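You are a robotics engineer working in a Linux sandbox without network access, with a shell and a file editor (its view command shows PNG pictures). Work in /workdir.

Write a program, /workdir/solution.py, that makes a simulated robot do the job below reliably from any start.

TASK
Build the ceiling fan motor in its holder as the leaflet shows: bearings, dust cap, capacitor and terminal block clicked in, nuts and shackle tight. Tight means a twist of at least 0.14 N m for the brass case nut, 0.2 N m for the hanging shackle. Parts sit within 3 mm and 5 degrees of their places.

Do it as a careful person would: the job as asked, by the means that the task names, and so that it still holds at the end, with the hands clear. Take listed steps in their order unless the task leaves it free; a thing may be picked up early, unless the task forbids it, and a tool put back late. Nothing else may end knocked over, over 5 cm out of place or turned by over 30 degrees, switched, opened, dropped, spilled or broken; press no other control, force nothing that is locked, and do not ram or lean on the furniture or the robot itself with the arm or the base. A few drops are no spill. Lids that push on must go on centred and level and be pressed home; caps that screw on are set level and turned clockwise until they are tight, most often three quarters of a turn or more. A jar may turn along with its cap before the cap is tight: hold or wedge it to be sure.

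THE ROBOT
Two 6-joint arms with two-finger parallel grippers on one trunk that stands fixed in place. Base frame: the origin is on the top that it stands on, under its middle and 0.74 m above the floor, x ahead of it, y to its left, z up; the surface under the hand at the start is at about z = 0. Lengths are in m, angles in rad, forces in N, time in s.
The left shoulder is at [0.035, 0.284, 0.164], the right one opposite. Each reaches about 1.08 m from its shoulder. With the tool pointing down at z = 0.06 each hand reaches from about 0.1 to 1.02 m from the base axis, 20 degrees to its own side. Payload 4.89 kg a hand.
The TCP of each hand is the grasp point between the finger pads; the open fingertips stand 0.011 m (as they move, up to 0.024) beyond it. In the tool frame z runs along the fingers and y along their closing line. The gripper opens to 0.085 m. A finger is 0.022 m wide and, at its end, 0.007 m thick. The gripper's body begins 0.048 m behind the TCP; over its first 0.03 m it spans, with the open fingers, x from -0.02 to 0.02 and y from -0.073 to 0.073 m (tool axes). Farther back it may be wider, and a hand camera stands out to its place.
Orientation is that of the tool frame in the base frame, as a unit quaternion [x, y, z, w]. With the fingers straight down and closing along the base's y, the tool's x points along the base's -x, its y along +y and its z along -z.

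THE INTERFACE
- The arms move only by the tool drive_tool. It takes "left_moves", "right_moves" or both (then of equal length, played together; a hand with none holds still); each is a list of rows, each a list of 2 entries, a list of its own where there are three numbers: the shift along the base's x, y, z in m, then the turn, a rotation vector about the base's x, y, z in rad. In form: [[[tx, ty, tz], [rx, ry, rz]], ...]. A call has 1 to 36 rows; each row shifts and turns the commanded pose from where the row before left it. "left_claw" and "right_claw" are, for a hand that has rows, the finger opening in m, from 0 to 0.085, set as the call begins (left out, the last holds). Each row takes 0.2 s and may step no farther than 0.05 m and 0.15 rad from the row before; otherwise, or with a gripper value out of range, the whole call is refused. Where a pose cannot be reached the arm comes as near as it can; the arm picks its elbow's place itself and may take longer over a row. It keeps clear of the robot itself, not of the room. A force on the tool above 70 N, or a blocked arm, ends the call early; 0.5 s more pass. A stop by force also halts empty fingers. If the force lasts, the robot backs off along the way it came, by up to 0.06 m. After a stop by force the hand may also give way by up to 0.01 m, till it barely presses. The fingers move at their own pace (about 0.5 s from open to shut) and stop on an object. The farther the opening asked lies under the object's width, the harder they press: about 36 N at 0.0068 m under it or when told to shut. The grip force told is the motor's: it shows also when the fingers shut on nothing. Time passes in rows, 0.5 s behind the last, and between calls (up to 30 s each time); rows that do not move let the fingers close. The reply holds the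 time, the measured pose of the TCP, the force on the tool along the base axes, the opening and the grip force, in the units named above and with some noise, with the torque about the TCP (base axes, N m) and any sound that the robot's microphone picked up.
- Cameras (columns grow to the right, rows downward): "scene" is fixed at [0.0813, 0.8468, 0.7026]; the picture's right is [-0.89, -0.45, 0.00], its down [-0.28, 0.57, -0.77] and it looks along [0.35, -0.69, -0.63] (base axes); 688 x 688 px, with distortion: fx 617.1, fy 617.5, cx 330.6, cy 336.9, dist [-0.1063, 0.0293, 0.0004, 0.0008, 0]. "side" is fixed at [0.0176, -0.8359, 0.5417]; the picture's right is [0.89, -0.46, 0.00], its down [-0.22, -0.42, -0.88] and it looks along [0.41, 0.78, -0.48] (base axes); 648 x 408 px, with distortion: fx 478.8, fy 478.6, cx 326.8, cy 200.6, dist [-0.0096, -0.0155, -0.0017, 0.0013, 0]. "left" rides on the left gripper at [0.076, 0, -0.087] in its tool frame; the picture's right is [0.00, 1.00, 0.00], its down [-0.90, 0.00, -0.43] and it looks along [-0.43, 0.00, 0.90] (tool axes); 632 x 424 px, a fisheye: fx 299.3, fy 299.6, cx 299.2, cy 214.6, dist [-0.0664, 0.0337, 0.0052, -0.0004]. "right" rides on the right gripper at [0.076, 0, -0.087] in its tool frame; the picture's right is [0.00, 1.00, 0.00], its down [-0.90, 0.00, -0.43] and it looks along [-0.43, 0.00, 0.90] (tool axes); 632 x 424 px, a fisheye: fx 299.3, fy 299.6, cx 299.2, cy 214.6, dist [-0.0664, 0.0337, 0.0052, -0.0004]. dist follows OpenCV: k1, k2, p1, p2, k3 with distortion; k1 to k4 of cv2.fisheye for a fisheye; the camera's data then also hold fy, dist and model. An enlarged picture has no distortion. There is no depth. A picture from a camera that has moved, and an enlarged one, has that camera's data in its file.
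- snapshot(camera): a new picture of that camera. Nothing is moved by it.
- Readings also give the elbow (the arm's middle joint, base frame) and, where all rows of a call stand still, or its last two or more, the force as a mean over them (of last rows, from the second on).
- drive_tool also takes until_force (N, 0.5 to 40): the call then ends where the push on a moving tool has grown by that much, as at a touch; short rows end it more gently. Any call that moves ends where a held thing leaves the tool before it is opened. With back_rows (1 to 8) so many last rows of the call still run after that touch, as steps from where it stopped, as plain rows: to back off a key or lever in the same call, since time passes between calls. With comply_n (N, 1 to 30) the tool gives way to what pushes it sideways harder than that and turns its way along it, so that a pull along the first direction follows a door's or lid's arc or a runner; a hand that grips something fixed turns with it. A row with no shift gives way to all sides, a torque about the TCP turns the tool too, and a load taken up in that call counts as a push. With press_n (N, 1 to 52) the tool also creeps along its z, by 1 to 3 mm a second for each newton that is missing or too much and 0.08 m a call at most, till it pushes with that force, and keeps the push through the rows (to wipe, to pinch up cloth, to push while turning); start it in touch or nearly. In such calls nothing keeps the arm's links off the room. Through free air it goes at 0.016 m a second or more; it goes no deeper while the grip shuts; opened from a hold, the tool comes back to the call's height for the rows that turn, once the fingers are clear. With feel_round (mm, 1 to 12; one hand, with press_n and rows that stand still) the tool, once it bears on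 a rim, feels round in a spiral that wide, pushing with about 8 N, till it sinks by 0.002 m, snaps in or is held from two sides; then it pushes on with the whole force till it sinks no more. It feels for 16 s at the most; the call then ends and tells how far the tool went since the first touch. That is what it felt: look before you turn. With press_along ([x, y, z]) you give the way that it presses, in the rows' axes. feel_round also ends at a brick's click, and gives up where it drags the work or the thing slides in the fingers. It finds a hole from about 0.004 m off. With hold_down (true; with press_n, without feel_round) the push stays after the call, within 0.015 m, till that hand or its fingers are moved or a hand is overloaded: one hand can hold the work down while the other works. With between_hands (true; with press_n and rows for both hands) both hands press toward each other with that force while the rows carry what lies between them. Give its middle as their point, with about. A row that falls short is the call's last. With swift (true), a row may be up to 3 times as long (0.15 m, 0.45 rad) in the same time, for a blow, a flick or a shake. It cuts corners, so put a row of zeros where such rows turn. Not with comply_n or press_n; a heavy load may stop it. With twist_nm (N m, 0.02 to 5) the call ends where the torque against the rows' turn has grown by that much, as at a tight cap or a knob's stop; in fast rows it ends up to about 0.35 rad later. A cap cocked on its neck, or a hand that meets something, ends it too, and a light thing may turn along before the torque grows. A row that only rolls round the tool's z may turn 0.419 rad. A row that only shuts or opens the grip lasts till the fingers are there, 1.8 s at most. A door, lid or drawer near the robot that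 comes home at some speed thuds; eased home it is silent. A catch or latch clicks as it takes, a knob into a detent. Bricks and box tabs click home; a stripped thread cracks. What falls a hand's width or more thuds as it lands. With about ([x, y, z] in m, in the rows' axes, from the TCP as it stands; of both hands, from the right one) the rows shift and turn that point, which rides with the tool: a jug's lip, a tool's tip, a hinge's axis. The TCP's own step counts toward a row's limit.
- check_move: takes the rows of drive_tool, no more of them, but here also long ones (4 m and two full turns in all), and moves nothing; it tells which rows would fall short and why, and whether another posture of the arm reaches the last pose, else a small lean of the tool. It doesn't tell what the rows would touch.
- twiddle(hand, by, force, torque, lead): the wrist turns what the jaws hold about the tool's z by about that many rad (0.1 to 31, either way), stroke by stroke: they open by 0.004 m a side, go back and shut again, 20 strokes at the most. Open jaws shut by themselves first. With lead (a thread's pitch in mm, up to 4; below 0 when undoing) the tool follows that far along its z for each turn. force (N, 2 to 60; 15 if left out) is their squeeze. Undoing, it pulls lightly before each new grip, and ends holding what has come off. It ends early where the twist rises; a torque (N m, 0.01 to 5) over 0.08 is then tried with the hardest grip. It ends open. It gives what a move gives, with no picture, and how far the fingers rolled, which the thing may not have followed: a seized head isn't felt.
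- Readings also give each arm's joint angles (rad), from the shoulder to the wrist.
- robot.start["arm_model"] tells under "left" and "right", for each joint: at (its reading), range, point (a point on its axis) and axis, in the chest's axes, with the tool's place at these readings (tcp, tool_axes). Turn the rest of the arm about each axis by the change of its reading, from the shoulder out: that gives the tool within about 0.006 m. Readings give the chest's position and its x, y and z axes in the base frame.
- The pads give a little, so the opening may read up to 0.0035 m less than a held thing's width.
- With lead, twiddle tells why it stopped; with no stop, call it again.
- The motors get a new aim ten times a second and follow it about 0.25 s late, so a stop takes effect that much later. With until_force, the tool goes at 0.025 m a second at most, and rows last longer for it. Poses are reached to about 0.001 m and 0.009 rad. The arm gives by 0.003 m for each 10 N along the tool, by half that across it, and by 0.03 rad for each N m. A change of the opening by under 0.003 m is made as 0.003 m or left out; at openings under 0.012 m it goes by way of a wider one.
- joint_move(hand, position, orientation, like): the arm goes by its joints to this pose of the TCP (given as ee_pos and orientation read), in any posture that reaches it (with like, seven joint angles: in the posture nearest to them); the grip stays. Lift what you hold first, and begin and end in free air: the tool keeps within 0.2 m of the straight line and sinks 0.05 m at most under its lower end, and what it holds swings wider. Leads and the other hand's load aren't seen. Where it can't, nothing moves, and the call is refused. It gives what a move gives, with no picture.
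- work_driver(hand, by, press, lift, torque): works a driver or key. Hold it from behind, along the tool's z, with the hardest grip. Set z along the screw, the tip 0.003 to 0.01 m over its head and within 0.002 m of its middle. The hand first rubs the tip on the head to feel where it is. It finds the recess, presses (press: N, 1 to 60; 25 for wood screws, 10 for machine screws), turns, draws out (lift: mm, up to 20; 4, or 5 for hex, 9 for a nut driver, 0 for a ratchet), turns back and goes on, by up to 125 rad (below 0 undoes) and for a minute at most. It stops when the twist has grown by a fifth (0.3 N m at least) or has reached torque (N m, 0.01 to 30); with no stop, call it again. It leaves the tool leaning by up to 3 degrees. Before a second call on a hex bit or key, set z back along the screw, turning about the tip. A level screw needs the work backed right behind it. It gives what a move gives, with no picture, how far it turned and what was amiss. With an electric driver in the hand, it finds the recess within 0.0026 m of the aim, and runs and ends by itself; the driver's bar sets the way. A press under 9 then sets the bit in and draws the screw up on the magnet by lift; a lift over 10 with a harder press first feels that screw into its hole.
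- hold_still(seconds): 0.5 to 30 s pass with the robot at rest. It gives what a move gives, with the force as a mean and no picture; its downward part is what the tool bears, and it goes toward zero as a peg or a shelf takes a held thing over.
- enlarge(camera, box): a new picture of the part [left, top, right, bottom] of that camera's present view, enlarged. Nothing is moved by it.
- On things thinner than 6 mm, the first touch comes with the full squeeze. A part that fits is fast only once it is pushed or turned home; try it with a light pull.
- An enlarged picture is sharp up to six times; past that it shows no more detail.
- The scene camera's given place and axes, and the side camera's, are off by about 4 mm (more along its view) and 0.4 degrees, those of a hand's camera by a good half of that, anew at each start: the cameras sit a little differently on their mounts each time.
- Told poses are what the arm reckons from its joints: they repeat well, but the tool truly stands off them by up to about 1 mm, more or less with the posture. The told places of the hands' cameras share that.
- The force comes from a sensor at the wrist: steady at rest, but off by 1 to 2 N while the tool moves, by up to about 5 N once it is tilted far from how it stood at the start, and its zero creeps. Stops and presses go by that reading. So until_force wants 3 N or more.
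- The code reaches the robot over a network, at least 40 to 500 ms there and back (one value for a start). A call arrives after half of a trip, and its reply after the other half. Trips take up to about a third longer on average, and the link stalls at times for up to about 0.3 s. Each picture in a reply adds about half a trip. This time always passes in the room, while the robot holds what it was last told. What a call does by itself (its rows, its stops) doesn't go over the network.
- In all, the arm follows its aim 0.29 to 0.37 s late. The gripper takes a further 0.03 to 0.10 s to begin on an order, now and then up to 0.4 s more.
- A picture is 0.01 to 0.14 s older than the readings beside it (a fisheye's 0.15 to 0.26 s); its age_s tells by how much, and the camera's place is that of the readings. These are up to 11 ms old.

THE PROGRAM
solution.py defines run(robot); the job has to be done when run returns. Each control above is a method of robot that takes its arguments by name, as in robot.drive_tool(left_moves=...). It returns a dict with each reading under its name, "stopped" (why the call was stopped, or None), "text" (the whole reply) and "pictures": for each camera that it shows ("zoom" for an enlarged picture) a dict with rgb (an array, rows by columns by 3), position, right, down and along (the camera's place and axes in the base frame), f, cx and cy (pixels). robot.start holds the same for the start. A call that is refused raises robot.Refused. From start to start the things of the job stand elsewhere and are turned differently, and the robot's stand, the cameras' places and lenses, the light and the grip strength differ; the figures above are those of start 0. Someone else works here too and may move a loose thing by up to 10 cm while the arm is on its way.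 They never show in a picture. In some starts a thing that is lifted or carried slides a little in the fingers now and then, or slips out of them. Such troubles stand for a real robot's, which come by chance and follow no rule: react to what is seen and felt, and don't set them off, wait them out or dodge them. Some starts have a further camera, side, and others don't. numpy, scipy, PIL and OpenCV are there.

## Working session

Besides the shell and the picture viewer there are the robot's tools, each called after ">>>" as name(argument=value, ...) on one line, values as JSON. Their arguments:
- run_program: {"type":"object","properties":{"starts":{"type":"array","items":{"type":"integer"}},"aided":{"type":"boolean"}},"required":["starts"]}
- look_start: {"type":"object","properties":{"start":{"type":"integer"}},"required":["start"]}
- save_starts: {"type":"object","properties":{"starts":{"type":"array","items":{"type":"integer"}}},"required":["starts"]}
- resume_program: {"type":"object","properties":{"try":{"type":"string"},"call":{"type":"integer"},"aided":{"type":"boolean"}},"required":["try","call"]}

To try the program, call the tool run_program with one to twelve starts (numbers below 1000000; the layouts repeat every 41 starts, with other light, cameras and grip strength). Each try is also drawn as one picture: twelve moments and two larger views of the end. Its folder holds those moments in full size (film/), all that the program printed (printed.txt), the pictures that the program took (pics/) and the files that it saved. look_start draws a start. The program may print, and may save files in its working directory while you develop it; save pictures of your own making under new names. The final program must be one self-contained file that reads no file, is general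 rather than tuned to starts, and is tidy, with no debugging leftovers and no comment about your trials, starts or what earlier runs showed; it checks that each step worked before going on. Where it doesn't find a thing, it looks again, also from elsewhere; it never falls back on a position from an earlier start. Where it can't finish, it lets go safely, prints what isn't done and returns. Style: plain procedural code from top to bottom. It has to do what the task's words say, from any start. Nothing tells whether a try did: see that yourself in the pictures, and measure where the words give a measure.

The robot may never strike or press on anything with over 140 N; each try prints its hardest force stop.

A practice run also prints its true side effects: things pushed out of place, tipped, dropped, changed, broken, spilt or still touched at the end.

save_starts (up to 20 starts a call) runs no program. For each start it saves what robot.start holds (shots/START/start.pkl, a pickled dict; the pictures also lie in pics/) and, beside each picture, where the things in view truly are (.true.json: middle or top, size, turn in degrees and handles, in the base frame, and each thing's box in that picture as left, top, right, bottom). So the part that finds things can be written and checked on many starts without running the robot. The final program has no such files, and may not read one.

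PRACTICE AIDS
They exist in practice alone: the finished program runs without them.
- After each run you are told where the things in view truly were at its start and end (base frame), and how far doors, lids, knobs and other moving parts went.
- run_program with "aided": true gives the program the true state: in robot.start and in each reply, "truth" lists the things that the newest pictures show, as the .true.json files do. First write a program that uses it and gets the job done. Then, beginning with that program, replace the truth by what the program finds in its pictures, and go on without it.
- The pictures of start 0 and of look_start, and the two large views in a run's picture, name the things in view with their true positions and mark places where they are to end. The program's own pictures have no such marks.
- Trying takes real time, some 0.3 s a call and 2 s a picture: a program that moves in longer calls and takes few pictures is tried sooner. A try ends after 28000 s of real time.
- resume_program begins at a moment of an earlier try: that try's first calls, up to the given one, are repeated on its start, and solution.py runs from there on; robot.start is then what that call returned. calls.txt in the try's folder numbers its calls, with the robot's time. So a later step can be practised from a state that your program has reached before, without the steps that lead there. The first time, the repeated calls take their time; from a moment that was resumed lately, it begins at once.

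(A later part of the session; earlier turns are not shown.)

```bash
cd /workdir && cat src/80_fit.py
```

```text
# ---------------------------------------------------------------- fitting a part

# Of each part: what it goes onto and, as heights of its foot over that thing's origin in mm, from where it is lowered,
# where it may catch on the way, below which it may be let go, how low the hand must be able to take it, and its home.
FITS = {'red bearing': ('case', 31, [27], 25, 23.5, 21),
        'rotor ring': ('case', 48, [44, 41], 38.5, 37.5, 34),
        'stator': ('case', 43, [39, 31], 27, 23, 22),
        'spacer': ('shaft', 181, [177, 94], 85, 60, 59.8),
        'cover': ('case', 181, [62, 51], 49, 44, 44),
        'washer': ('stud', 67, [64], 60, 56, 48.5),
        'nut': ('stud in washer', 67, [64], 60, 55, 50.5),
        'blue bearing': ('shaft', 181, [177, 94, 81], 85, 77, 74),
        'dust cap': ('shaft', 181, [167, 84, 81], 82, 77, 76.3),
        'carrier plate': ('shaft', 181, [177], 140, 94, 94),
        'terminal block': ('carrier plate', 12, [8], 7, 4, 3),
        'capacitor': ('carrier plate', 14, [10], 9, 4, 3),
        'sleeve': ('shaft', 181, [177], 150, 122, 121.8),
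        'canopy': ('shaft', 181, [139, 123, 97], 105, 95, 94.8),
        'shackle': ('shaft', 181, [177], 175, 168, 162.8)}
POCKETS = {'terminal block': (-24, 0), 'capacitor': (25, 0)}

# Parts that must not be felt into place: rubbing on the shaft's end, they would lever the parts below out of their seats.
LEVERING = ('carrier plate', 'sleeve', 'canopy', 'shackle')

# Parts that click in: the fingers' opening for pressing on them and the height of their top, in mm.
CLICKS = {'red bearing': (18, 10), 'blue bearing': (21, 11), 'dust cap': (26, 12), 'terminal block': (6, 17), 'capacitor': (17, 38)}

# Parts that screw on, and the twist in N m that makes them tight.
THREADS = {'nut': 0.14, 'shackle': 0.2}


def fitted(kind):
    return [thing for thing in known(kind) if not thing.get('loose')]


def target_for(kind):
    """What the next part of this kind goes onto, as it is known so far."""
    name = FITS[kind][0]
    if name.startswith('stud'):
        return dict(kind=name, T=W['case']['T'] @ frame(np.r_[STUDS[len(fitted(kind))], 0] * MM))
    return dict(kind=name, T=W['case']['T']) if name == 'shaft' else fitted(name)[0]


def seat(kind, target, height, yaw=0.):
    """The part's pose on its target with its foot at this height in mm."""
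    return target['T'] @ frame(np.r_[POCKETS.get(kind, (0, 0)), height] * MM, rot(yaw * UP))


def yaws_for(kind):
    return np.radians(np.arange(0, 360, {'cover': 120, 'terminal block': 180}.get(kind, 15)))


def lookouts(hand, T):
    """Three poses in a row, where the open hand has room. The middle one is straight above the given one."""
    boxes, around = hand_boxes(0.085), scene(hand)
    for height in np.arange(0.02, 0.2, 0.01):
        poses = [shifted(T, height * UP + side * T[:3, 1]) for side in (-0.016, 0, 0.016)]
        if all(room_at(P, boxes, around) > 0.012 for P in poses):
            break
    return [P if (arm_room(hand, P, boxes, around) or 0) > 0.002 else poses[1] for P in poses]


def play_of(kind):
    """How far sideways a thing in the holder may be found from its place. The carrier plate turns with the shaft."""
    return 0.008 if kind in POCKETS else 0.004


def measure(thing, pics, rises=(0,)):
    """Measures a thing in the holder, near where it is thought to be. Tells how well it matches."""
    form, kind, T = form_of(thing), thing['kind'], thing['T']
    pics, poses = [screened(pic, thing) for pic in pics], [T]
    if kind in ('carrier plate', 'terminal block', 'capacitor', 'canopy'):
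        poses += [turned(T, 0.035 * level(angle)) for angle in np.arange(6) * np.pi / 3]
    if kind in ('carrier plate', 'terminal block', 'shackle'):
        span = 90 if kind == 'shackle' else 12
        poses = [turned(P, yaw * UP) for P in poses for yaw in np.radians(np.arange(-span, span + 1, 3))]
    if kind == 'shaft':
        poses, rises = [shifted(T, (x, y, 0)) for x, y in product((-0.002, 0, 0.002), repeat=2)], (-1.5, 0, 1.5)
    tilt = 0.1 if kind in ('case', 'stud', 'stud in washer') else 1
    found = [T] + [P for _, P in search(form, poses, pics, play_of(kind), 0.4 * MM, np.array(rises) * MM)[:3]]
    found = [fit(form, P, pics, (1, 1, 0.2 if len(rises) == 1 else 1, tilt, tilt, 2), reaches=(0.8, 0.6, 0.45, 0.35, 0.25, 0.2))
             for P in found]
    T = max(found, key=lambda P: match(form, P, pics, alone=False) - 10 * apart(P, thing['T'])[0])
    if kind == 'case':
        T = turned_to_marks('studs', T, pics, 8)
    log('sight', kind, pics[0].get('name'), round(match(form, T, pics, alone=False), 2), mm(moved(T, form['middle']) - middle_of(thing)), deg(rotvec(T[:3, :3] @ thing['T'][:3, :3].T)))
    thing['T'] = T
    return match(form, T, pics, alone=False)


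def pictures_from(hand, poses, thing):
    pics = []
    for T in poses:
        travel(hand, T, claw=0.085)
        pics.append(photo(hand, middle_of(thing), form_of(thing)['size'] + 0.008))
    return pics


def take_aim(hand, T, target):
    """Measures what a part goes onto, with the hand turned as it will be at pose T. The motor has play in its holder."""
    pics = pictures_from(hand, lookouts(hand, T)[::2], target)
    before, middle = target['T'], middle_of(target)
    if measure(target, pics) < 0.3:
        target['T'] = before
        raise Trouble(f"the {target['kind']} cannot be made out")
    ray = moved(target['T'], form_of(target)['height'] * UP) - np.mean([pic['eye'] for pic in pics], 0)
    target['T'] = shifted(target['T'], ray * (middle - middle_of(target))[2] / ray[2])
    for thing in W['things'] if target['kind'] != 'carrier plate' else ():
        if thing['kind'] in (*FITS, 'case') and not thing.get('loose') and thing is not target:
            thing['T'] = shifted(thing['T'], middle_of(target) - middle)


def foot_height(hand, target):
    return moved(inverse(target['T']), (tool(hand) @ W['held'][hand]['grip'])[:3, 3])[2] / MM


def slide_on(hand, kind, target, yaw):
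    """Lowers the held part on its way home till it is held up, slowly where it may catch. Tells its height."""
    _, _, catches, _, lowest, home = FITS[kind]
    for force in (5, 7, 7):
        heights = [foot_height(hand, target)]
        while heights[-1] > home - 2:
            heights.append(heights[-1] - (1 if any(-2 < heights[-1] - z < 6 for z in catches + [lowest, home]) else 3.5))
        drive(hand, [carrying(hand, seat(kind, target, z, yaw)) for z in heights[1:]], wait=1, until_force=force)
        height = foot_height(hand, target)
        log('slid to', round(height, 1), force_on(hand))
        if height < lowest + 1.5 or height > heights[0] - 1:
            break
    return height


def insert(hand, kind, target, yaw):
    """Brings the held part over its target and lowers it till it is safe to let go."""
    _, start, _, safe, lowest, _ = FITS[kind]
    travel(hand, carrying(hand, seat(kind, target, start + 20, yaw)), wait=2)
    if look_in_hand(hand) and (kind == 'shackle' or within_room(hand, [(0, seat(kind, target, lowest + 2, yaw))]) is None):
        raise Trouble(f'the {kind} has slid in the fingers')
    above = carrying(hand, seat(kind, target, start, yaw))
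    glide(hand, above, 0.004, until_force=6, wait=1)
    settle(hand, above)
    for _ in range(3):
        height = slide_on(hand, kind, target, yaw)
        holding(hand)
        if height < safe or kind in LEVERING:
            break
        before = tool(hand)
        drive(hand, [], wait=4, press_n=8, feel_round=3, press_along=[0, 0, -1])
        log('felt', mm(tool(hand)[:3, 3] - before[:3, 3]))
        if foot_height(hand, target) > height - 1.5:
            break
        target = dict(target, T=shifted(target['T'], (tool(hand) - before)[:3, 3] * (1, 1, 0)))
    if foot_height(hand, target) > safe:
        raise Trouble(f'the {kind} does not go in')


def press_pose(hand, thing, centre, width):
    """The pose with the most room in which the fingertips bear on the centre of the part's top."""
    around, yaw = scene(hand, [thing]), heading(W['aim'][hand][:3, 1]) + np.pi / 2
    stances = [(0, aside * MM) for aside in (0, 3, -3, 6, -6)]
    stances += [(lean, -0.011 * np.sign(lean)) for lean in np.outer(np.arange(0.1, 1.01, 0.1), (1, -1)).ravel()]
    poses = []
    for lean, aside in stances:
        R = downward(yaw, lean)
        T = frame(centre - R @ (aside, 0, finger_reach(width)), R)
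        if arm_room(hand, T, hand_boxes(width), around) is not None:
            gaps = [hand_gap(shifted(T, z * UP), hand_boxes(wide, width), around['points'], 0.003)
                    for z, wide in ((0, width), (0.014, opening(hand)))]
            poses.append((min(0.0015, *gaps), T))
    if not poses:
        raise Trouble(f"no way to press on the {thing['kind']}")
    log('press pose', [round(p[0] * 1000, 1) for p in poses[:9]], deg(np.pi - tilt_of(max(poses, key=lambda item: item[0])[1])), mm(max(p[0] for p in poses)))
    return max(poses, key=lambda item: item[0])[1]


def bear_down(hand, zero, forces, **options):
    """Presses down with each of the forces in turn, giving way to what pushes the tool sideways."""
    for force in forces:
        aside = np.clip((force_on(hand) - zero) * 0.15, -1.2, 1.2) * (MM, MM, 0)
        drive(hand, [shifted(W['aim'][hand], aside)], wait=7, press_n=force, press_along=[0, 0, -1], **options)


def press_home(hand, thing, home, forces):
    """Presses on the part's top with both fingertips. Tells how far above its home it then is, in mm."""
    width, top = np.array(CLICKS[thing['kind']]) * MM
    T = press_pose(hand, thing, moved(home, top * UP), width)
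    rise(hand, max(0.002, T[2, 3] + 0.014 - W['aim'][hand][2, 3]))
    glide(hand, shifted(T, 0.014 * UP), 0.008, until_force=6)
    set_fingers(hand, width)
    zero = force_on(hand)
    lower(hand, shifted(T, -0.004 * UP), 4, 0.001)
    log('press touch', mm(tool(hand)[2, 3] - T[2, 3]))
    bear_down(hand, zero, forces)
    log('pressed', mm(tool(hand)[:3, 3] - T[:3, 3]))
    glide(hand, shifted(T, 0.004 * UP), 0.003, wait=1)
    height = lower(hand, shifted(T, -0.004 * UP), 4, 0.001) - 0.004
    glide(hand, shifted(T, 0.012 * UP), 0.004)
    log('height after press', mm(height), W['heard'])
    return height / MM


def click_in(hand, thing, home):
    """Presses the part till it is heard to snap in, or sits as low as it does when it has."""
    for forces in ((18, 32, 32), (20, 34, 45)):
        height = press_home(hand, thing, home, forces)
        if W['heard'] and height < 2.5:
            return
    if height > 0.3:
        raise Trouble(f"the {thing['kind']} does not click in")


def window(hand, T, width, around):
    """How far the tool can roll round its axis from this pose: anticlockwise and clockwise."""
    boxes, ends = hand_boxes(width + 2 * FINGER_ROOM, width), []
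    for way in (-0.1, 0.1):
        angle = 0
        while True:
            P = turned(T, (angle + way) * T[:3, 2])
            if (arm_room(hand, P, boxes, around) is None or abs(joints_for(hand, P)[5]) > JOINT_HIGH[5] - 0.12
                    or room_at(P, boxes, around, most=0.005) < 0.002):
                break
            angle += way
        ends.append(abs(angle))
    return ends


def roll(hand, T, start, end, step, claw, **options):
    """Sets the fingers at pose T rolled clockwise by start, then rolls on to end. Tells whether it was stopped."""
    angles = np.r_[start, start, np.linspace(start, end, int(abs(end - start) / step) + 2)]
    return drive(hand, [turned(T, angle * T[:3, 2]) for angle in angles], claw, **options)


def twist_on(hand):
    return W['reading'][hand + '_torque'][2]


def upright_at(spot, tips, width, R):
    """The tool's pose straight over the spot, turned like R, with its fingertips at this height in mm."""
    return frame((*spot[:2], tips * MM + finger_reach(width)), downward(heading(R[:, 1]) + np.pi / 2))


def turn_nut_down(hand, nut, grasp, T, back, ahead):
    """Turns the nut down its stud stroke by stroke, and at last in small steps. Tells the twist it takes.

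    The pads slip over the nut's ribs, so only the highest readings tell the twist.
    grasp: where the hand holds it. T: where it takes hold anew. back, ahead: how far it has room to roll."""
    angle, rolled, twists, zeros = 0., 0., np.zeros(3), [twist_on(hand)]
    while rolled < 60 and (twists > 0.1).sum() < 24 and np.sort(twists)[-3:].mean() < 1.6 * THREADS['nut']:
        if angle > ahead - 0.05:
            if grasp is not T:
                drive(hand, [], claw=nut['wide'], wait=3)
                glide(hand, turned(T, angle * T[:3, 2]), 0.002)
            roll(hand, T, angle, -back, 0.4, nut['wide'])
            grasp, angle = T, -back
            zeros.append(twist_on(hand))
        before = joints_of(hand)[5]
        if max(twists[-4:]) > 0.07:
            roll(hand, grasp, angle, min(ahead, angle + 0.11), 0.11, 0., wait=2)
            twist = twist_on(hand) - np.mean(zeros[-6:])
        else:
            stopped = roll(hand, grasp, angle, min(ahead, angle + np.pi), 0.3, 0., wait=2, twist_nm=0.14)
            twist = 0.08 if stopped and 'torque' in stopped else twist_on(hand) - np.mean(zeros[-6:])
        gone = (joints_of(hand)[5] - before) * MIRROR[hand][1]
        angle, rolled, twists = angle + gone, rolled + max(gone, 0.1), np.r_[twists, twist]
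        log('rolled', round(rolled, 2), 'twist', round(twists[-1], 3), mm(opening(hand)), force_on(hand))
        if abs(opening(hand) - nut['width']) > 0.004:
            raise Missing('the nut has left the fingers')
    return np.sort(twists)[-3:].mean()


def screw_nut(hand, nut):
    """Screws the nut on till it is tight, and lets go of it."""
    grasp = W['aim'][hand]
    T = upright_at(grasp[:3, 3], 69.5, nut['width'], grasp[:3, :3])
    if W['held'].pop(hand, None) and np.pi - tilt_of(grasp) > 0.035:
        grasp = T = upright_at((grasp @ nut['grip'])[:3, 3], 69.5, nut['width'], grasp[:3, :3])
        set_fingers(hand, nut['wide'])
        glide(hand, T, 0.002)
    nut['hold'] = T
    try:
        back, ahead = window(hand, T, nut['width'], scene(hand, [nut]))
        log('window', back, ahead)
        if back + ahead < 0.6:
            raise Trouble('no room to turn the nut')
        nut['twist'] = turn_nut_down(hand, nut, grasp, T, back, ahead)
    finally:
        set_fingers(hand, nut['wide'])
    log('nut twist', round(nut['twist'], 3))
    if nut['twist'] < 1.1 * THREADS['nut']:
        raise Trouble(f"the nut took a twist of only {nut['twist']:.2f} N m")


def over_shackle(hand, shackle, turn, tips):
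    """Takes the open hand over the shackle, with its closing line at this angle to the pin and room to roll on.

    Gives the pose at which its fingertips are at the given height in mm, and that room."""
    poses = [upright_at(middle_of(shackle), tips, 0.025, shackle['T'][:3, :3] @ rot((turn + half) * UP)) for half in (0, np.pi)]
    T, room = max([(T, window(hand, T, 0.034, scene(hand, [shackle]))[1]) for T in poses], key=lambda item: item[1])
    travel(hand, shifted(T, (0.245 - tips * MM) * UP), claw=0.042)
    return T, room


def run_down(hand, shackle, T, strokes):
    """Runs the shackle down by half turns. The fingers drive it loosely, so that they do not lever on the shaft."""
    back, ahead = window(hand, T, 0.034, scene(hand, [shackle]))
    log('window', back, ahead)
    if back + ahead < np.pi:
        raise Trouble('no room to turn the shackle')
    end, zero = min(ahead, np.pi), joints_of(hand)[5]
    for goal, claw in [(min(end, 0.5), 0.)] + [(end, 0.0265), (end - np.pi, 0.042)] * strokes:
        for _ in range(3):
            if not roll(hand, T, (joints_of(hand)[5] - zero) * MIRROR[hand][1], goal, 0.4, claw):
                break
        log('stroke', round(goal, 1), mm(opening(hand)), force_on(hand))


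def reach_canopy(hand):
    """Sets a fingertip on the canopy at each side of its boss. Gives the pose to withdraw to and the force's zero."""
    top, around = moved(fitted('canopy')[0]['T'], 0.054 * UP), scene(hand)
    for lean, yaw in product((64, 60), (80, 70, 90, 60, 100, 50, 110, 120)):
        R = downward(-np.radians(yaw) * MIRROR[hand][1], -np.radians(lean))
        T = frame(top - R @ (0.011, 0, finger_reach(0.054)), R)
        away = shifted(T, 0.008 * UP - 0.14 * R[:, 2])
        if joints_for(hand, T) is not None and route(hand, W['aim'][hand], away, hand_boxes(0.085, 0.054), around):
            travel(hand, away, claw=0.054)
            stopped, zero = glide(hand, shifted(T, 0.008 * UP), 0.01, until_force=6, wait=3), force_on(hand)
            if stopped or lower(hand, shifted(T, -0.006 * UP), 4, 0.001) > 0.011:
                glide(hand, away, 0.01)
                raise Trouble('the fingers met something at the canopy')
            return away, zero
    raise Trouble('the canopy cannot be held')


def wind_up(hand, room):
    """Turns the gripped shackle in small steps till it is well tight or the shaft slips. Tells the twist it takes."""
    zero, twists = twist_on(hand), [0.] * 3
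    while len(twists) - 3 < room / 0.12 - 1 and np.mean(twists[-3:]) < 1.4 * THREADS['shackle']:
        drive(hand, [turned(W['aim'][hand], -angle * UP) for angle in (0.06, 0.12)])
        twists.append(twist_on(hand) - zero)
        log('twist', round(twists[-1], 3), mm(opening(hand)), mm(tool(hand)[:3, 3]), force_on(hand), force_on(OTHER[hand]))
    return max(np.convolve(twists, np.ones(3) / 3))


def pull_tight(hand, shackle, hold):
    """Turns the shackle by its cheeks, while both hands press so that friction holds the shaft. Tells the twist.

    hold: the force on the canopy. It is raised by steps and kept low, lest a part that has clicked in comes out."""
    (T, room), other = over_shackle(hand, shackle, 0, shackle['T'][2, 3] / MM + 48.5), OTHER[hand]
    (away, other_zero), twist = reach_canopy(other), 0.
    try:
        lower(hand, T, 5, 0.004)
        drive(hand, [], wait=3)
        zero = force_on(hand)
        set_fingers(hand, 0.)
        log('cheeks', mm(opening(hand)), mm(tool(hand)[:3, 3] - T[:3, 3]), zero, force_on(hand), other_zero, force_on(other), room)
        if gripping(hand, 'shackle', 0.0264, 0.002):
            bear_down(other, other_zero, (12, 22, hold), hold_down=True)
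            bear_down(hand, zero, (15, 30, 43, 43))
            twist = wind_up(hand, room)
            bear_down(hand, zero, (20, 2))
    finally:
        set_fingers(hand, 0.042)
        rise(hand, 0.04)
        rise(other, 0.02)
        glide(other, away)
    return twist


def screw_shackle(hand, shackle):
    """Screws the shackle on till it is tight, and lets go of it."""
    home, shackle['twist'] = shackle['home'], 0.
    if hand in W['held']:
        let_go(hand)
        T = upright_at(home[:3, 3], 196, 0.025, tool(hand)[:3, :3])
        glide(hand, T, 0.002)
        settle(hand, T)
        run_down(hand, shackle, T, 9)
    for hold in (26, 30, 33, 36):
        if step_back(hand, shackle) == 'gone':
            raise Missing('the shackle is not on the shaft')
        height = (shackle['T'] - home)[2, 3] / MM
        log('shackle height', round(height, 1), deg(heading(shackle['T'][:3, 0])))
        if height < 1.2:
            shackle['twist'] = max(shackle['twist'], pull_tight(hand, shackle, hold))
            if shackle['twist'] > 1.2 * THREADS['shackle']:
                return
        else:
            T = over_shackle(hand, shackle, np.pi / 2, 196)[0]
            if lower(hand, T, 5, 0.004) < 0.002:
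                run_down(hand, shackle, T, int(height / 0.75) + 2)
    if shackle['twist'] < THREADS['shackle']:
        raise Trouble(f"the shackle took a twist of only {shackle['twist']:.2f} N m")


def make_fast(hand, thing):
    """Screws the part tight, clicks it in or just lets go of it, as its kind asks."""
    if thing['kind'] == 'nut':
        screw_nut(hand, thing)
    elif thing['kind'] == 'shackle':
        screw_shackle(hand, thing)
    elif hand in W['held']:
        let_go(hand)
    if thing['kind'] in CLICKS:
        click_in(hand, thing, thing['home'])
    thing['fast'] = True


def verdict(thing, pics):
    """Tells whether the pictures show a part that was put in as 'home', as sitting 'high' in its place, or as 'gone'."""
    thing['T'] = thing['home']
    before, score = middle_of(thing), measure(thing, pics, np.arange(-2, 9))
    off = middle_of(thing) - before
    if score < 0.4 or norm(off[:2]) > play_of(thing['kind']):
        return 'gone'
    if abs(off[2]) > 0.0027 or tilt_of(thing['T']) > 0.07:
        return 'high'
    if thing['kind'] != 'shackle':
        thing['T'] = shifted(thing['T'], -off[2] * UP)
    return 'home'


def step_back(hand, thing):
    """Backs away from the part just put in and tells how it sits."""
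    thing['T'] = thing['home']
    poses = lookouts(hand, W['aim'][hand])
    glide(hand, poses[1], 0.012)
    return verdict(thing, pictures_from(hand, poses[::2], thing))
```

```bash
cd /workdir && cat src/90_job.py && cat src/40_move.py
```

```text
# ---------------------------------------------------------------- the job

PARTS = ['red bearing', 'rotor ring', 'stator', 'spacer', 'cover', 'washer', 'washer', 'washer', 'nut', 'nut', 'nut',
         'blue bearing', 'dust cap', 'carrier plate', 'terminal block', 'capacitor', 'sleeve', 'canopy', 'shackle']


def plan_fit(thing, target):
    """A plan to take the part from where it lies straight onto its target; None if there is none."""
    kind = thing['kind']
    goals = [seat(kind, target, FITS[kind][4], yaw) for yaw in yaws_for(kind)]

    def goals_for(hand, grip, around):
        if kind in THREADS:
            return [(3 / (0.1 + sum(window(hand, goal @ grip['G'], grip['width'], around))), goal) for goal in goals[::2]]
        return [(0, goal) for goal in goals]

    return plan_grip(thing, goals_for, True)


def burdens(thing):
    """The loose parts that lie or lean on the thing."""
    tree, top = cKDTree(cloud_of(thing)[:, :2]), middle_of(thing)[2]
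    return [other for other in neighbours(thing, 0.006) if cloud_of(other)[:, 2].min() > top - 0.004
            and tree.query(middle_of(other)[:2])[0] < 0.012
            or 0.2 < abs(other['T'][2, 2]) < 0.98 and cloud_of(other)[:, 2].max() > cloud_of(thing)[:, 2].max()]


def move_away(thing):
    """Sets a part down where it is free. Tells whether there was a way to."""
    plan = plan_perch(thing) if thing['kind'] == 'washer' else plan_move(thing)
    if plan:
        log('move', thing['kind'], [plan[k] for k in ('hand', 'park', 'lean')], round(plan['cost'], 2), mm(plan['goal'][:3, 3]))
        W['misses'].append(plan['T'] @ plan['G'])
        pick_up(thing, plan)
        set_down(plan['hand'], plan['goal'])
        W['misses'].pop()
    return plan is not None


def bring(kind):
    """Puts the next part of this kind in its place, after clearing it and standing it up if need be. Gives the part."""
    for _ in range(6):
        thing, target = locate(kind), target_for(kind)
        thing['chosen'] = 2
        log('located', kind, DEV['n'] - 1, round(thing['score'], 2), mm(middle_of(thing)), deg(tilt_of(thing['T'])))
        if any(confirmed(other, other['kind']) and any(other is burden for burden in burdens(thing)) and move_away(other)
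               for other in neighbours(thing, 0.006)):
            continue
        plan = plan_fit(thing, target)
        if plan:
            break
        if tilt_of(thing['T']) < 0.1:
            W['awkward'].append(middle_of(thing))
        if not move_away(thing) and not any(confirmed(other, other['kind']) and move_away(other) for other in crowd_round(thing)):
            thing['chosen'] = -2
            raise Trouble(f'the fingers have no room at the {kind}')
    else:
        raise Trouble(f'the {kind} cannot be stood up')
    hand, yaw = plan['hand'], heading((inverse(target['T']) @ plan['goal'])[:3, 0])
    log('plan', [plan[k] for k in ('hand', 'park', 'lean')], round(plan['cost'], 2), deg(yaw))
    W['misses'].append(plan['T'] @ plan['G'])
    make_way(hand, plan['park'])
    take_aim(hand, seat(kind, target, FITS[kind][1], yaw) @ plan['G'], target)
    pick_up(thing, plan)
    W['heard'] = False
    thing.update(home=seat(kind, target, FITS[kind][5], yaw), hold=seat(kind, target, FITS[kind][4], yaw) @ plan['G'],
                 plan=plan, fast=False, returns=0)
    insert(hand, kind, target, yaw)
    W['misses'].pop()
    checkpoint(kind.split()[0] + '_in')
    return thing


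def come_back(thing):
    """Takes the open hand back to where it let go of the part."""
    hand, T = thing['plan']['hand'], thing['hold']
    thing['returns'] += 1
    make_way(hand, thing['plan']['park'])
    travel(hand, lookouts(hand, T)[1], claw=thing['wide'])
    if thing['kind'] == 'nut' and lower(hand, T, 6) > 0.002:
        raise Trouble('the fingers met something at the nut')


def fit_part(kind):
    """Fits the next part of this kind. If one is in its place already from an attempt before, goes on with that."""
    thing = next((thing for thing in known(kind) if thing.get('loose') and 'home' in thing), None)
    state = 'gone'
    if thing:
        thing['T'] = thing['home']
        state = verdict(thing, close_ups(thing, form_of(thing)['size'] + 0.012))
        log('second look', state)
    if state != 'home' or not thing['fast']:
        if state != 'gone' and (kind in THREADS or kind in CLICKS and (state == 'home' or thing['returns'] < 2)):
            come_back(thing)
        else:
            if thing:
                del thing['home']
            thing = bring(kind)
        make_fast(thing['plan']['hand'], thing)
        if step_back(thing['plan']['hand'], thing) != 'home':
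            raise Trouble(f'the {kind} does not sit in its place')
    thing['loose'] = False
    print(f'The {kind} is fitted' + (f", tight at {thing['twist']:.2f} N m." if kind in THREADS else '.'))


def back_off(hand):
    """Lifts the hand, with what it holds, straight up till it is clear of things. Tells whether it was held back."""
    boxes, around, held = hand_boxes(opening(hand)), scene(hand), W['held'].get(hand)
    W['aim'][hand], load = tool(hand), load_of(hand)
    for height in np.arange(0, 0.2, 0.01):
        T = shifted(W['aim'][hand], height * UP)
        if room_at(T, boxes, around, load) > 0.015 or arm_room(hand, T, boxes, around) is None:
            break
    heavy = held and held['kind'] in ('rotor ring', 'stator')
    return bool(height and (rise(hand, 0.003) or glide(hand, T, 0.004, until_force=25 if heavy else 10)))


def put_back(hand):
    """Sets what the hand holds down where it came from, or else lets it go on whatever is below."""
    thing = W['held'][hand]
    try:
        thing['grip'] = thing['taken']
        place = landing(hand, thing['T'])
        set_down(hand, thing['T'] if place is None else place)
    except Missing:
        raise
    except Trouble:
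        lower(hand, shifted(tool(hand), -0.25 * UP), 5, 0.004)
        let_go(hand)
        back_off(hand)


def recover():
    """After a step that went wrong: frees the hands, puts back what they still hold and looks for what they dropped."""
    for hand in HANDS:
        thing = W['held'].get(hand)
        try:
            if thing:
                holding(hand)
            if back_off(hand) and thing:
                holding(hand)
                let_go(hand)
                back_off(hand)
            elif thing:
                thing.pop('home', None)
                put_back(hand)
        except Missing:
            spot = (tool(hand) @ W['held'].pop(hand)['grip'])[:3, 3]
            set_fingers(hand, thing['wide'])
            back_off(hand)
            if 'home' not in thing or norm((spot - thing['home'][:3, 3])[:2]) > 0.02:
                look_near(thing, spot)


def persist(tries, step, *arguments):
    """Does a step, and does it anew if it goes wrong, or if its pictures give nothing to reckon with."""
    for _ in range(tries):
        try:
            if W['upset']:
                recover()
                checkpoint('recovered')
            W['upset'] = False
            return step(*arguments)
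        except (Trouble, ValueError, IndexError) as trouble:
            reason, W['upset'] = str(trouble), True
            print(f'A step went wrong: {reason}.')
            log('TROUBLE', trouble, '' if isinstance(trouble, Trouble) else 'BUG ' + traceback.format_exc())
    raise Lost(reason)


def survey():
    find_holder()
    add_found(PARTS, survey_pictures())


def survey_again():
    """Finds all loose parts anew."""
    pics = survey_pictures()
    W['things'] = [thing for thing in W['things'] if not thing.get('loose') or 'home' in thing]
    add_found([kind for index, kind in enumerate(PARTS) if len(known(kind)) <= PARTS[:index].count(kind)], pics)


def unfitted():
    return [kind for index, kind in enumerate(PARTS) if len(fitted(kind)) <= PARTS[:index].count(kind)]


def withdraw():
    for hand in HANDS:
        make_way(hand, 0)


def run(robot):
    begin(robot)
    try:
        persist(3, survey)
        for kind in PARTS:
            try:
                persist(4, fit_part, kind)
            except Lost:
                persist(2, survey_again)
                persist(4, fit_part, kind)
    except Lost as reason:
        print(f"Stopped, because {reason}. Not fitted: {', '.join(unfitted())}.")
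    else:
        print('The motor is built.')
    try:
        persist(3, withdraw)
    except Lost as reason:
        print(f'The hands are not parked, because {reason}.')


# ---------------------------------------------------------------- keeping clear of things

NEUTRAL = np.array([0.25, -0.05, 1.62, 1.57, 1.571, 0.25])
PARKS = [np.array([q1, -0.2, 1.7, 1.5, 1.571, 0.]) for q1 in (-0.5, -1.5, 0.)]
TRUNK = np.array([(0, 0, z, 0.052) for z in np.arange(0, 0.2, 0.03)] + [(-0.02, 0, z, 0.04) for z in np.arange(0.2, 0.7, 0.05)])
CORNERS = np.array([(i, j, k) for i in (0, 1) for j in (0, 1) for k in (0, 1)])


def box_corners(boxes):
    return boxes[:, CORNERS, [0, 1, 2]]


def surroundings():
    """Points on the leaflet and over the neighbour's things."""
    slope = [(LEAFLET_FOOT + s * (LEAFLET_TOP[0] - LEAFLET_FOOT), s * LEAFLET_TOP[1]) for s in np.linspace(0, 1, 32)]
    points = [(x, y, z) for x, z in slope for y in np.linspace(-LEAFLET_HALF, LEAFLET_HALF, 44)]
    points += [(x, y, z) for x0, z in slope[::2] for x in np.arange(x0, WALL, 0.02) for y in (-LEAFLET_HALF, LEAFLET_HALF)]
    points += [(x, BENCH_SIDES[1] + y, z) for x in np.arange(-0.12, WALL, 0.015)
               for y, z in ((0.02, 0.015), (0.035, 0.03), (0.055, 0.04), (0.08, 0.05), (0.11, 0.06), (0.15, 0.06))]
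    return np.array(points) + W['case']['T'][:3, 3]


def arm_balls(hand, q):
    T, balls = arm_at(hand, q)
    fist = [(0, 0, -0.13, 0.06), (0.075, 0, -0.1, 0.04), (0, 0.035, -0.06, 0.05), (0, -0.035, -0.06, 0.05), (0, 0, -0.01, 0.06)]
    return np.vstack([balls, np.c_[moved(T, np.array(fist)[:, :3]), np.array(fist)[:, 3]]])


def scene(hand, without=(), park=None):
    """What the hand has to keep clear of, with the other arm where it is or at a parking place."""
    other = OTHER[hand]
    clouds = [cloud_of(thing) for thing in W['things'] if not any(thing is gone for gone in (*without, *W['held'].values()))]
    points = np.vstack(clouds + [W['surroundings']])
    return dict(points=np.ascontiguousarray(points.T, np.float32), tree=cKDTree(points, balanced_tree=False),
                balls=np.vstack([arm_balls(other, joints_of(other) if park is None else PARKS[park]), TRUNK]))


def hand_gap(T, boxes, points, most):
    """The room, up to most, between the hand and the points (3 rows). All but the pads need 2 mm more."""
    back = inverse(T).astype(np.float32)
    local = back[:3, :3] @ points + back[:3, 3:]
    x, y, z = local
    near = (abs(y) < boxes[:, 1, 1].max() + most) & (z < 0.025 + most) & (z > -0.16 - most)
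    near &= (abs(x) < 0.021 + most) | ((z < most - 0.079) & (abs(x - 0.0215) < 0.08 + most))
    gaps = box_gaps(boxes, local[:, near].T).min(1, initial=most + 0.002)
    return min(gaps[:2].min(), gaps[2:].min() - 0.002)


def arm_room(hand, T, boxes, around, q=None):
    """The room that the arm has to spare at this pose against itself, the other arm and the wall; None if it has none."""
    q = joints_for(hand, T) if q is None else q
    if q is None:
        return None
    balls = arm_at(hand, q)[1]
    others = around['balls']
    fist = (box_gaps(boxes, moved(inverse(T), others[:, :3])) - others[:, 3]).min()
    ahead = moved(T, box_corners(boxes))[..., 0]
    reach = max((balls[:, 0] + balls[:, 3]).max() + 0.01, ahead[4:].max() + 0.006, ahead[:4].max())
    room = min(own_gap(T, balls, boxes) - 0.022, min(fist, ball_gap(balls[4:], others)) - 0.025, W['wall'] - reach,
               (balls[20:, 2] - balls[20:, 3]).min() - 0.015,
               (around['tree'].query(balls[20:, :3], distance_upper_bound=0.1)[0] - balls[20:, 3]).min() - 0.01)
    return room if room >= 0 else None


def room_at(T, boxes, around, load=None, most=0.025):
    """The room, up to most, between the things and the hand with its load (points in the tool's frame)."""
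    heights = moved(T, box_corners(boxes))[..., 2].min(1)
    room = min(hand_gap(T, boxes, around['points'], most), heights[2:].min() + 0.003, heights[:2].min() + 0.01)
    if load is not None:
        points = moved(T, load)
        room = min(room, around['tree'].query(points, distance_upper_bound=most)[0].min(), points[:, 2].min())
    return room


# ---------------------------------------------------------------- moving

def call(name, **arguments):
    try:
        reply = getattr(W['robot'], name)(**arguments)
    except W['robot'].Refused as refusal:
        raise Trouble(f'{name} was refused: {refusal}')
    if 'left_ee_pos' in reply:
        W['reading'], W['pictured'] = reply, {}
        W['heard'] = W['heard'] or 'snap' in reply['text'] or 'click' in reply['text']
    return reply


def tool(hand):
    """The tool's pose: from its camera's place if a picture has just been taken, which is the steadier, else as read."""
    reading = W['reading']
    read = frame(reading[hand + '_ee_pos'] + np.mean(W['misread'][hand], 0),
                 Rotation.from_quat(reading[hand + '_orientation']).as_matrix())
    return shifted(W['pictured'].get(hand, read), W['offset'][hand])


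def joints_of(hand):
    q = np.array(W['reading'][hand + '_joint angles'])
    return np.delete(q, 2)


def opening(hand):
    return W['reading'][hand + '_width']


def grip_force(hand):
    return W['reading'][hand + '_grasp_force']


def force_on(hand):
    return np.array(W['reading'][hand + '_ft_force'])


def apart(A, B):
    """The distance and the angle between two poses."""
    return norm(B[:3, 3] - A[:3, 3]), norm(rotvec(B[:3, :3] @ A[:3, :3].T))


def straight(A, B, step=0.03):
    turn = rotvec(B[:3, :3] @ A[:3, :3].T)
    count = int(max(norm(B[:3, 3] - A[:3, 3]) / step, norm(turn) / min(0.12, 12 * step))) + 1
    return [shifted(turned(A, s * turn), s * (B[:3, 3] - A[:3, 3])) for s in np.arange(1, count + 1) / count]


def rows_for(poses):
    return [[(B[:3, 3] - A[:3, 3]).tolist(), rotvec(B[:3, :3] @ A[:3, :3].T).tolist()] for A, B in zip(poses, poses[1:])]


def drive(hand, poses, claw=None, wait=0, **options):
    """Drives the tool through the poses and then waits some rows. Tells why it stopped short, if it did."""
    rows = rows_for([W['aim'][hand]] + list(poses)) + [STILL] * wait
    if claw is not None:
        options[hand + '_claw'] = float(np.clip(claw, 0, 0.085))
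    for first in range(0, len(rows), 36):
        stopped = call('drive_tool', **{hand + '_moves': rows[first:first + 36]}, **options)['stopped']
        if stopped:
            break
    if len(poses):
        W['aim'][hand] = poses[-1]
    off, askew = apart(W['aim'][hand], tool(hand))
    if stopped and 'left the tool' in stopped and hand in W['held']:
        W['held'][hand]['slipped'] = True
    if stopped or 'press_n' in options or (off > 0.004 or askew > 0.04):
        W['aim'][hand] = tool(hand)
    return stopped


def glide(hand, T, step=0.02, **options):
    """Drives the tool straight to the pose. Empty fingers that spring back after a press do not stop it."""
    stopped = drive(hand, straight(W['aim'][hand], T, step), **options)
    if stopped and 'left the tool' in stopped and hand not in W['held']:
        stopped = drive(hand, straight(W['aim'][hand], T, step), **options)
    return stopped


def settle(hand, T, step=0.01):
    """Corrects the tool's pose in free air if it is read clearly off."""
    if apart(tool(hand), T)[0] > 0.0008:
        W['aim'][hand] = tool(hand)
        glide(hand, T, step, wait=1)


def by_joints(hand, stops):
    """Poses through the stops with all joints turning evenly; None if out of reach."""
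    poses = []
    for A, B in zip(stops, stops[1:]):
        a, b = joints_for(hand, A), joints_for(hand, B)
        if a is None or b is None:
            return None
        count = int(max(np.abs(b - a).max() / 0.1, *(np.array(apart(A, B)) / (0.03, 0.1)))) + 1
        corners = [A] + [arm_at(hand, a + (b - a) * s)[0] for s in np.arange(1, count) / count] + [B]
        poses += [T for C, D in zip(corners, corners[1:]) for T in straight(C, D, 0.042)]
    return poses


def load_of(hand):
    thing = W['held'].get(hand)
    return thing and moved(thing['grip'], thinned(form_of(thing)['cloud'], 200))


def wander(hand, A, B, free):
    """Poses from A to B, found by growing trees of postures from both ends till they meet; None if they do not."""
    def extend(tree, goal):
        way = tree[np.argmin(norm(np.array([way[-1] for way in tree]) - goal))]
        for q in np.linspace(way[-1], goal, int(np.abs(goal - way[-1]).max() / 0.04) + 2)[1:]:
            if not free(arm_at(hand, q)[0]):
                break
            way = way + [q]
            tree.append(way)
        return way

    ends, random = [joints_for(hand, T) for T in (A, B)], np.random.default_rng(0)
    trees = [[[q]] for q in ends]
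    for turn in range(1000):
        near = random.choice([NEUTRAL, trees[turn % 2][random.integers(len(trees[turn % 2]))][-1]])
        way = extend(trees[turn % 2], near + random.normal(0, random.choice([0.15, 0.5]), 6))
        back = extend(trees[1 - turn % 2], way[-1])
        if np.allclose(way[-1], back[-1]):
            postures = (way + back[-2::-1])[::-1 if turn % 2 else 1]
            return by_joints(hand, [A] + [arm_at(hand, q)[0] for q in postures[1:-1]] + [B])
    return None


def ease_off(hand, A, boxes, around, load):
    """A short way from the present pose A to one where the arm has room again; empty if there is none."""
    q, least = joints_of(hand), min(0.01, room_at(A, boxes, around, load) - 0.001)
    for share, height, goal in product((0.02, 0.05, 0.1, 0.2, 0.3, 0.4), (0, 0.05), (NEUTRAL, *PARKS)):
        above, T = shifted(A, height * UP), shifted(arm_at(hand, q + share * (goal - q))[0], height * UP)
        poses = straight(A, above, 0.01) + straight(above, T, 0.01)
        if arm_room(hand, T, boxes, around) and all(room_at(P, boxes, around, load) >= least for P in poses):
            return poses
    return []


def route(hand, A, B, boxes, around, load=None):
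    """A clear way from the present pose A to B, over the top of things where need be, or None."""
    def clear(poses, least):
        fine = [T for C, D in zip(poses, poses[1:]) for T in straight(C, D, 0.022)]
        return all(arm_room(hand, T, boxes, around) is not None and room_at(T, boxes, around, load) >= least
                   for T in fine[-2::-1])

    def free(T):
        ways = np.array([norm((T - end)[:3, 3]) for end in (A, B)])
        return (T[2, 2] < -0.3 and (arm_room(hand, T, boxes, around) or 0) > min(0.006, *(0.04 * ways))
                and room_at(T, boxes, around, load) >= min(0.02, *(ends + 0.2 * ways)))

    def raised(T, z):
        return shifted(T, max(0., z - T[2, 3]) * UP)

    if joints_for(hand, B) is None:
        return None
    if arm_room(hand, A, boxes, around) is None:
        first = ease_off(hand, A, boxes, around, load)
        rest = first and route(hand, first[-1], B, boxes, around, load)
        return first + rest if rest else None
    ends = [room_at(T, boxes, around, load) - 0.002 for T in (A, B)]
    roll = joints_of(hand)[5]
    middles = [arm_at(hand, np.r_[q1, NEUTRAL[1:5], turn])[0] for turn in (roll, 0) for q1 in (NEUTRAL[0], -0.3, 0.8)]
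    for middle in [None] + middles:
        for height in (0, 0.1, 0.16, 0.22, 0.28, 0.34):
            stops = [raised(A, height)] + [middle] * (middle is not None) + [raised(B, height)]
            across = by_joints(hand, stops)
            if across is None:
                continue
            least = min(0.018, *ends) if apart(A, B)[0] < 0.12 and height == 0 else 0.018
            if clear(stops[:1] + across, least) and clear([A, stops[0]], min(0.01, ends[0])) and clear([B, stops[-1]], min(0.01, ends[1])):
                return straight(A, stops[0]) * int(height > A[2, 3]) + across + straight(stops[-1], B) * int(height > B[2, 3])
    return wander(hand, A, B, free) if arm_room(hand, B, boxes, around) is not None else None


def travel(hand, T, claw=None, wait=1):
    """Takes the hand, with what it holds, through free air to the pose. It sets its fingers as soon as there is room to."""
    start, around, load = W['aim'][hand], scene(hand), load_of(hand)
    widths = [opening(hand)] + [claw] * (claw is not None)
    swept, final = hand_boxes(max(widths), min(widths)), hand_boxes(widths[-1])
    poses = route(hand, start, T, final if room_at(start, swept, around) > 0.003 else swept, around, load)
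    if poses is None or room_at(T, final, around, load) < -0.001:
        raise Trouble(f'no clear way for the {hand} hand')
    W['parked'][hand], stopped = None, None
    if np.ptp(widths) > 0.005:
        poses = [start] + poses
        first = next((i for i, P in enumerate(poses) if room_at(P, swept, around) > 0.003), 0)
        stopped = first and drive(hand, poses[1:first + 1])
        poses = poses[first:first + 1] * 2 + poses[first:]
    stopped = stopped or drive(hand, poses, claw, wait)
    if stopped or apart(tool(hand), T)[0] > 0.004:
        raise Trouble(f'the {hand} hand stopped on its way: {stopped}')


def first_free(hand, poses):
    """Takes the open hand to the first of the poses that it can get to. Tells whether there was one."""
    boxes, around = hand_boxes(0.085), scene(hand)
    for T in poses:
        if (arm_room(hand, T, boxes, around) or 0) > 0.005 and room_at(T, boxes, around) > 0.02 and route(hand, W['aim'][hand], T, boxes, around):
            travel(hand, T, claw=0.085)
            return True
    return False


def make_way(hand, park):
    """Parks the other arm, so that this one can work."""
    other = OTHER[hand]
    if W['parked'][other] != park:
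        if W['parked'][hand] is None and not W['held'].get(hand):
            travel(hand, arm_at(hand, PARKS[0])[0], wait=0)
            W['parked'][hand] = 0
        travel(other, arm_at(other, PARKS[park])[0], wait=0)
        W['parked'][other] = park


# ---------------------------------------------------------------- the hands' cameras

def camera_frame(picture):
    return frame(picture['position'], Rotation.from_matrix(np.c_[picture['right'], picture['down'], picture['along']]).as_matrix())


def note_camera(hand, picture):
    """Learns from a picture's data where the tool stands, and how far off its readings are."""
    W['pictured'][hand] = camera_frame(picture) @ inverse(frame(CAMERA_AT, CAMERA_AXES))
    W['misread'][hand].append(W['pictured'][hand][:3, 3] - W['reading'][hand + '_ee_pos'])
    aim, T = W['aim'].get(hand, tool(hand)), tool(hand)
    W['aim'][hand] = shifted(turned(aim, 0.4 * rotvec(T[:3, :3] @ aim[:3, :3].T)), 0.4 * (T - aim)[:3, 3])


def place_camera(pic):
    """Sets where the picture was taken from, with the camera's mount as it is known now."""
    T = shifted(pic['told'] @ W['mount'][pic['hand']], W['offset'][pic['hand']])
    pic.update(eye=T[:3, 3], axes=T[:3, :3].T)


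def hand_faces(hand):
    boxes = hand_boxes(opening(hand))[:9]
    faces = [brick(*(box.T.ravel() / MM), 'any')[0] for box in boxes]
    quads = [np.stack([g, np.roll(g, -1, 1), np.roll(g, (-1, -1), (0, 1)), np.roll(g, -1, 0)], 2)[:3] for g in faces]
    return moved(tool(hand), np.reshape(quads, (-1, 4, 3)))


def photo(hand, point, size):
    """An enlarged picture of what lies within size of the point."""
    lens = W['lens'][hand]
    v = moved(inverse(tool(hand) @ frame(CAMERA_AT, CAMERA_AXES) @ W['mount'][hand]), np.asarray(point))
    angle = np.arctan2(norm(v[:2]), v[2])
    uv = unit(v[:2]) * lens['f'] * angle * np.polyval([*lens['dist'][::-1], 1], angle ** 2) + (lens['cx'], lens['cy'])
    half = int(np.clip(lens['f'] * np.arctan2(size, norm(v)), 50, 170))
    u, v = np.clip(uv.round(), half, np.array(lens['rgb'].shape[1::-1]) - half).astype(int).tolist()
    picture = call('enlarge', camera=hand, box=[u - half, v - half, u + half, v + half])['pictures']['zoom']
    note_camera(hand, picture)
    W['taken'] += 1
    pic = dict(rgb=np.ascontiguousarray(picture['rgb']), told=camera_frame(picture), f=float(picture['f']), hand=hand,
               centre=np.array([picture['cx'], picture['cy']], float), screens=[hand_faces(hand)], number=W['taken'])
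    place_camera(pic)
    return pic


def view_pose(R, point, distance, slant):
    """The pose with axes R from which the camera sees the point at that angle from the fingers' direction."""
    return frame(point - R @ (CAMERA_AT + distance * np.array([-np.sin(slant), 0, np.cos(slant)])), R)


def measure_mount(hand, pics):
    """Finds how the camera sits on its mount, from pictures of the case."""
    form, case = W['shapes']['case'], W['case']['T']
    prior = np.diag(np.array([8 * MM, 8 * MM, 0.2 * MM, 0.001, 0.001, 0.02] + [3 * MM] * 3 + [0.006] * 3) ** -2.)
    drift = np.zeros(12)
    for reach in (None, None, 1.5, 1., 0.7, 0.5, 0.35, 0.25, 0.25):
        rows, middle = [], moved(case, form['middle'])
        for pic in pics:
            if reach is None:
                shift = search(form, [case], [pic], 0.015)[0][1][:3, 3] - case[:3, 3]
                way = unit(np.cross(middle - pic['eye'], pic['axes'][:2]))
                points, offset, weight = np.array([middle] * 2), way @ shift, np.full(2, 0.02)
            else:
                points, way, offset, weight = edge_offsets(form, case, pic, reach * MM)
            rows.append(np.c_[way, np.cross(points - middle, way), -way @ pic['axes'].T,
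                              -np.cross(points - pic['eye'], way) @ pic['axes'].T, offset, weight])
        rows = np.vstack(rows)
        step = robust_step(rows[:, :12], rows[:, 12], rows[:, 13], (reach or 8) * MM, prior, drift)
        drift += step
        case = shifted(turned(case, step[3:6], middle), step[:3])
        W['mount'][hand] = W['mount'][hand] @ frame(step[6:9], rot(step[9:]))
        for pic in pics:
            place_camera(pic)
    return case
```

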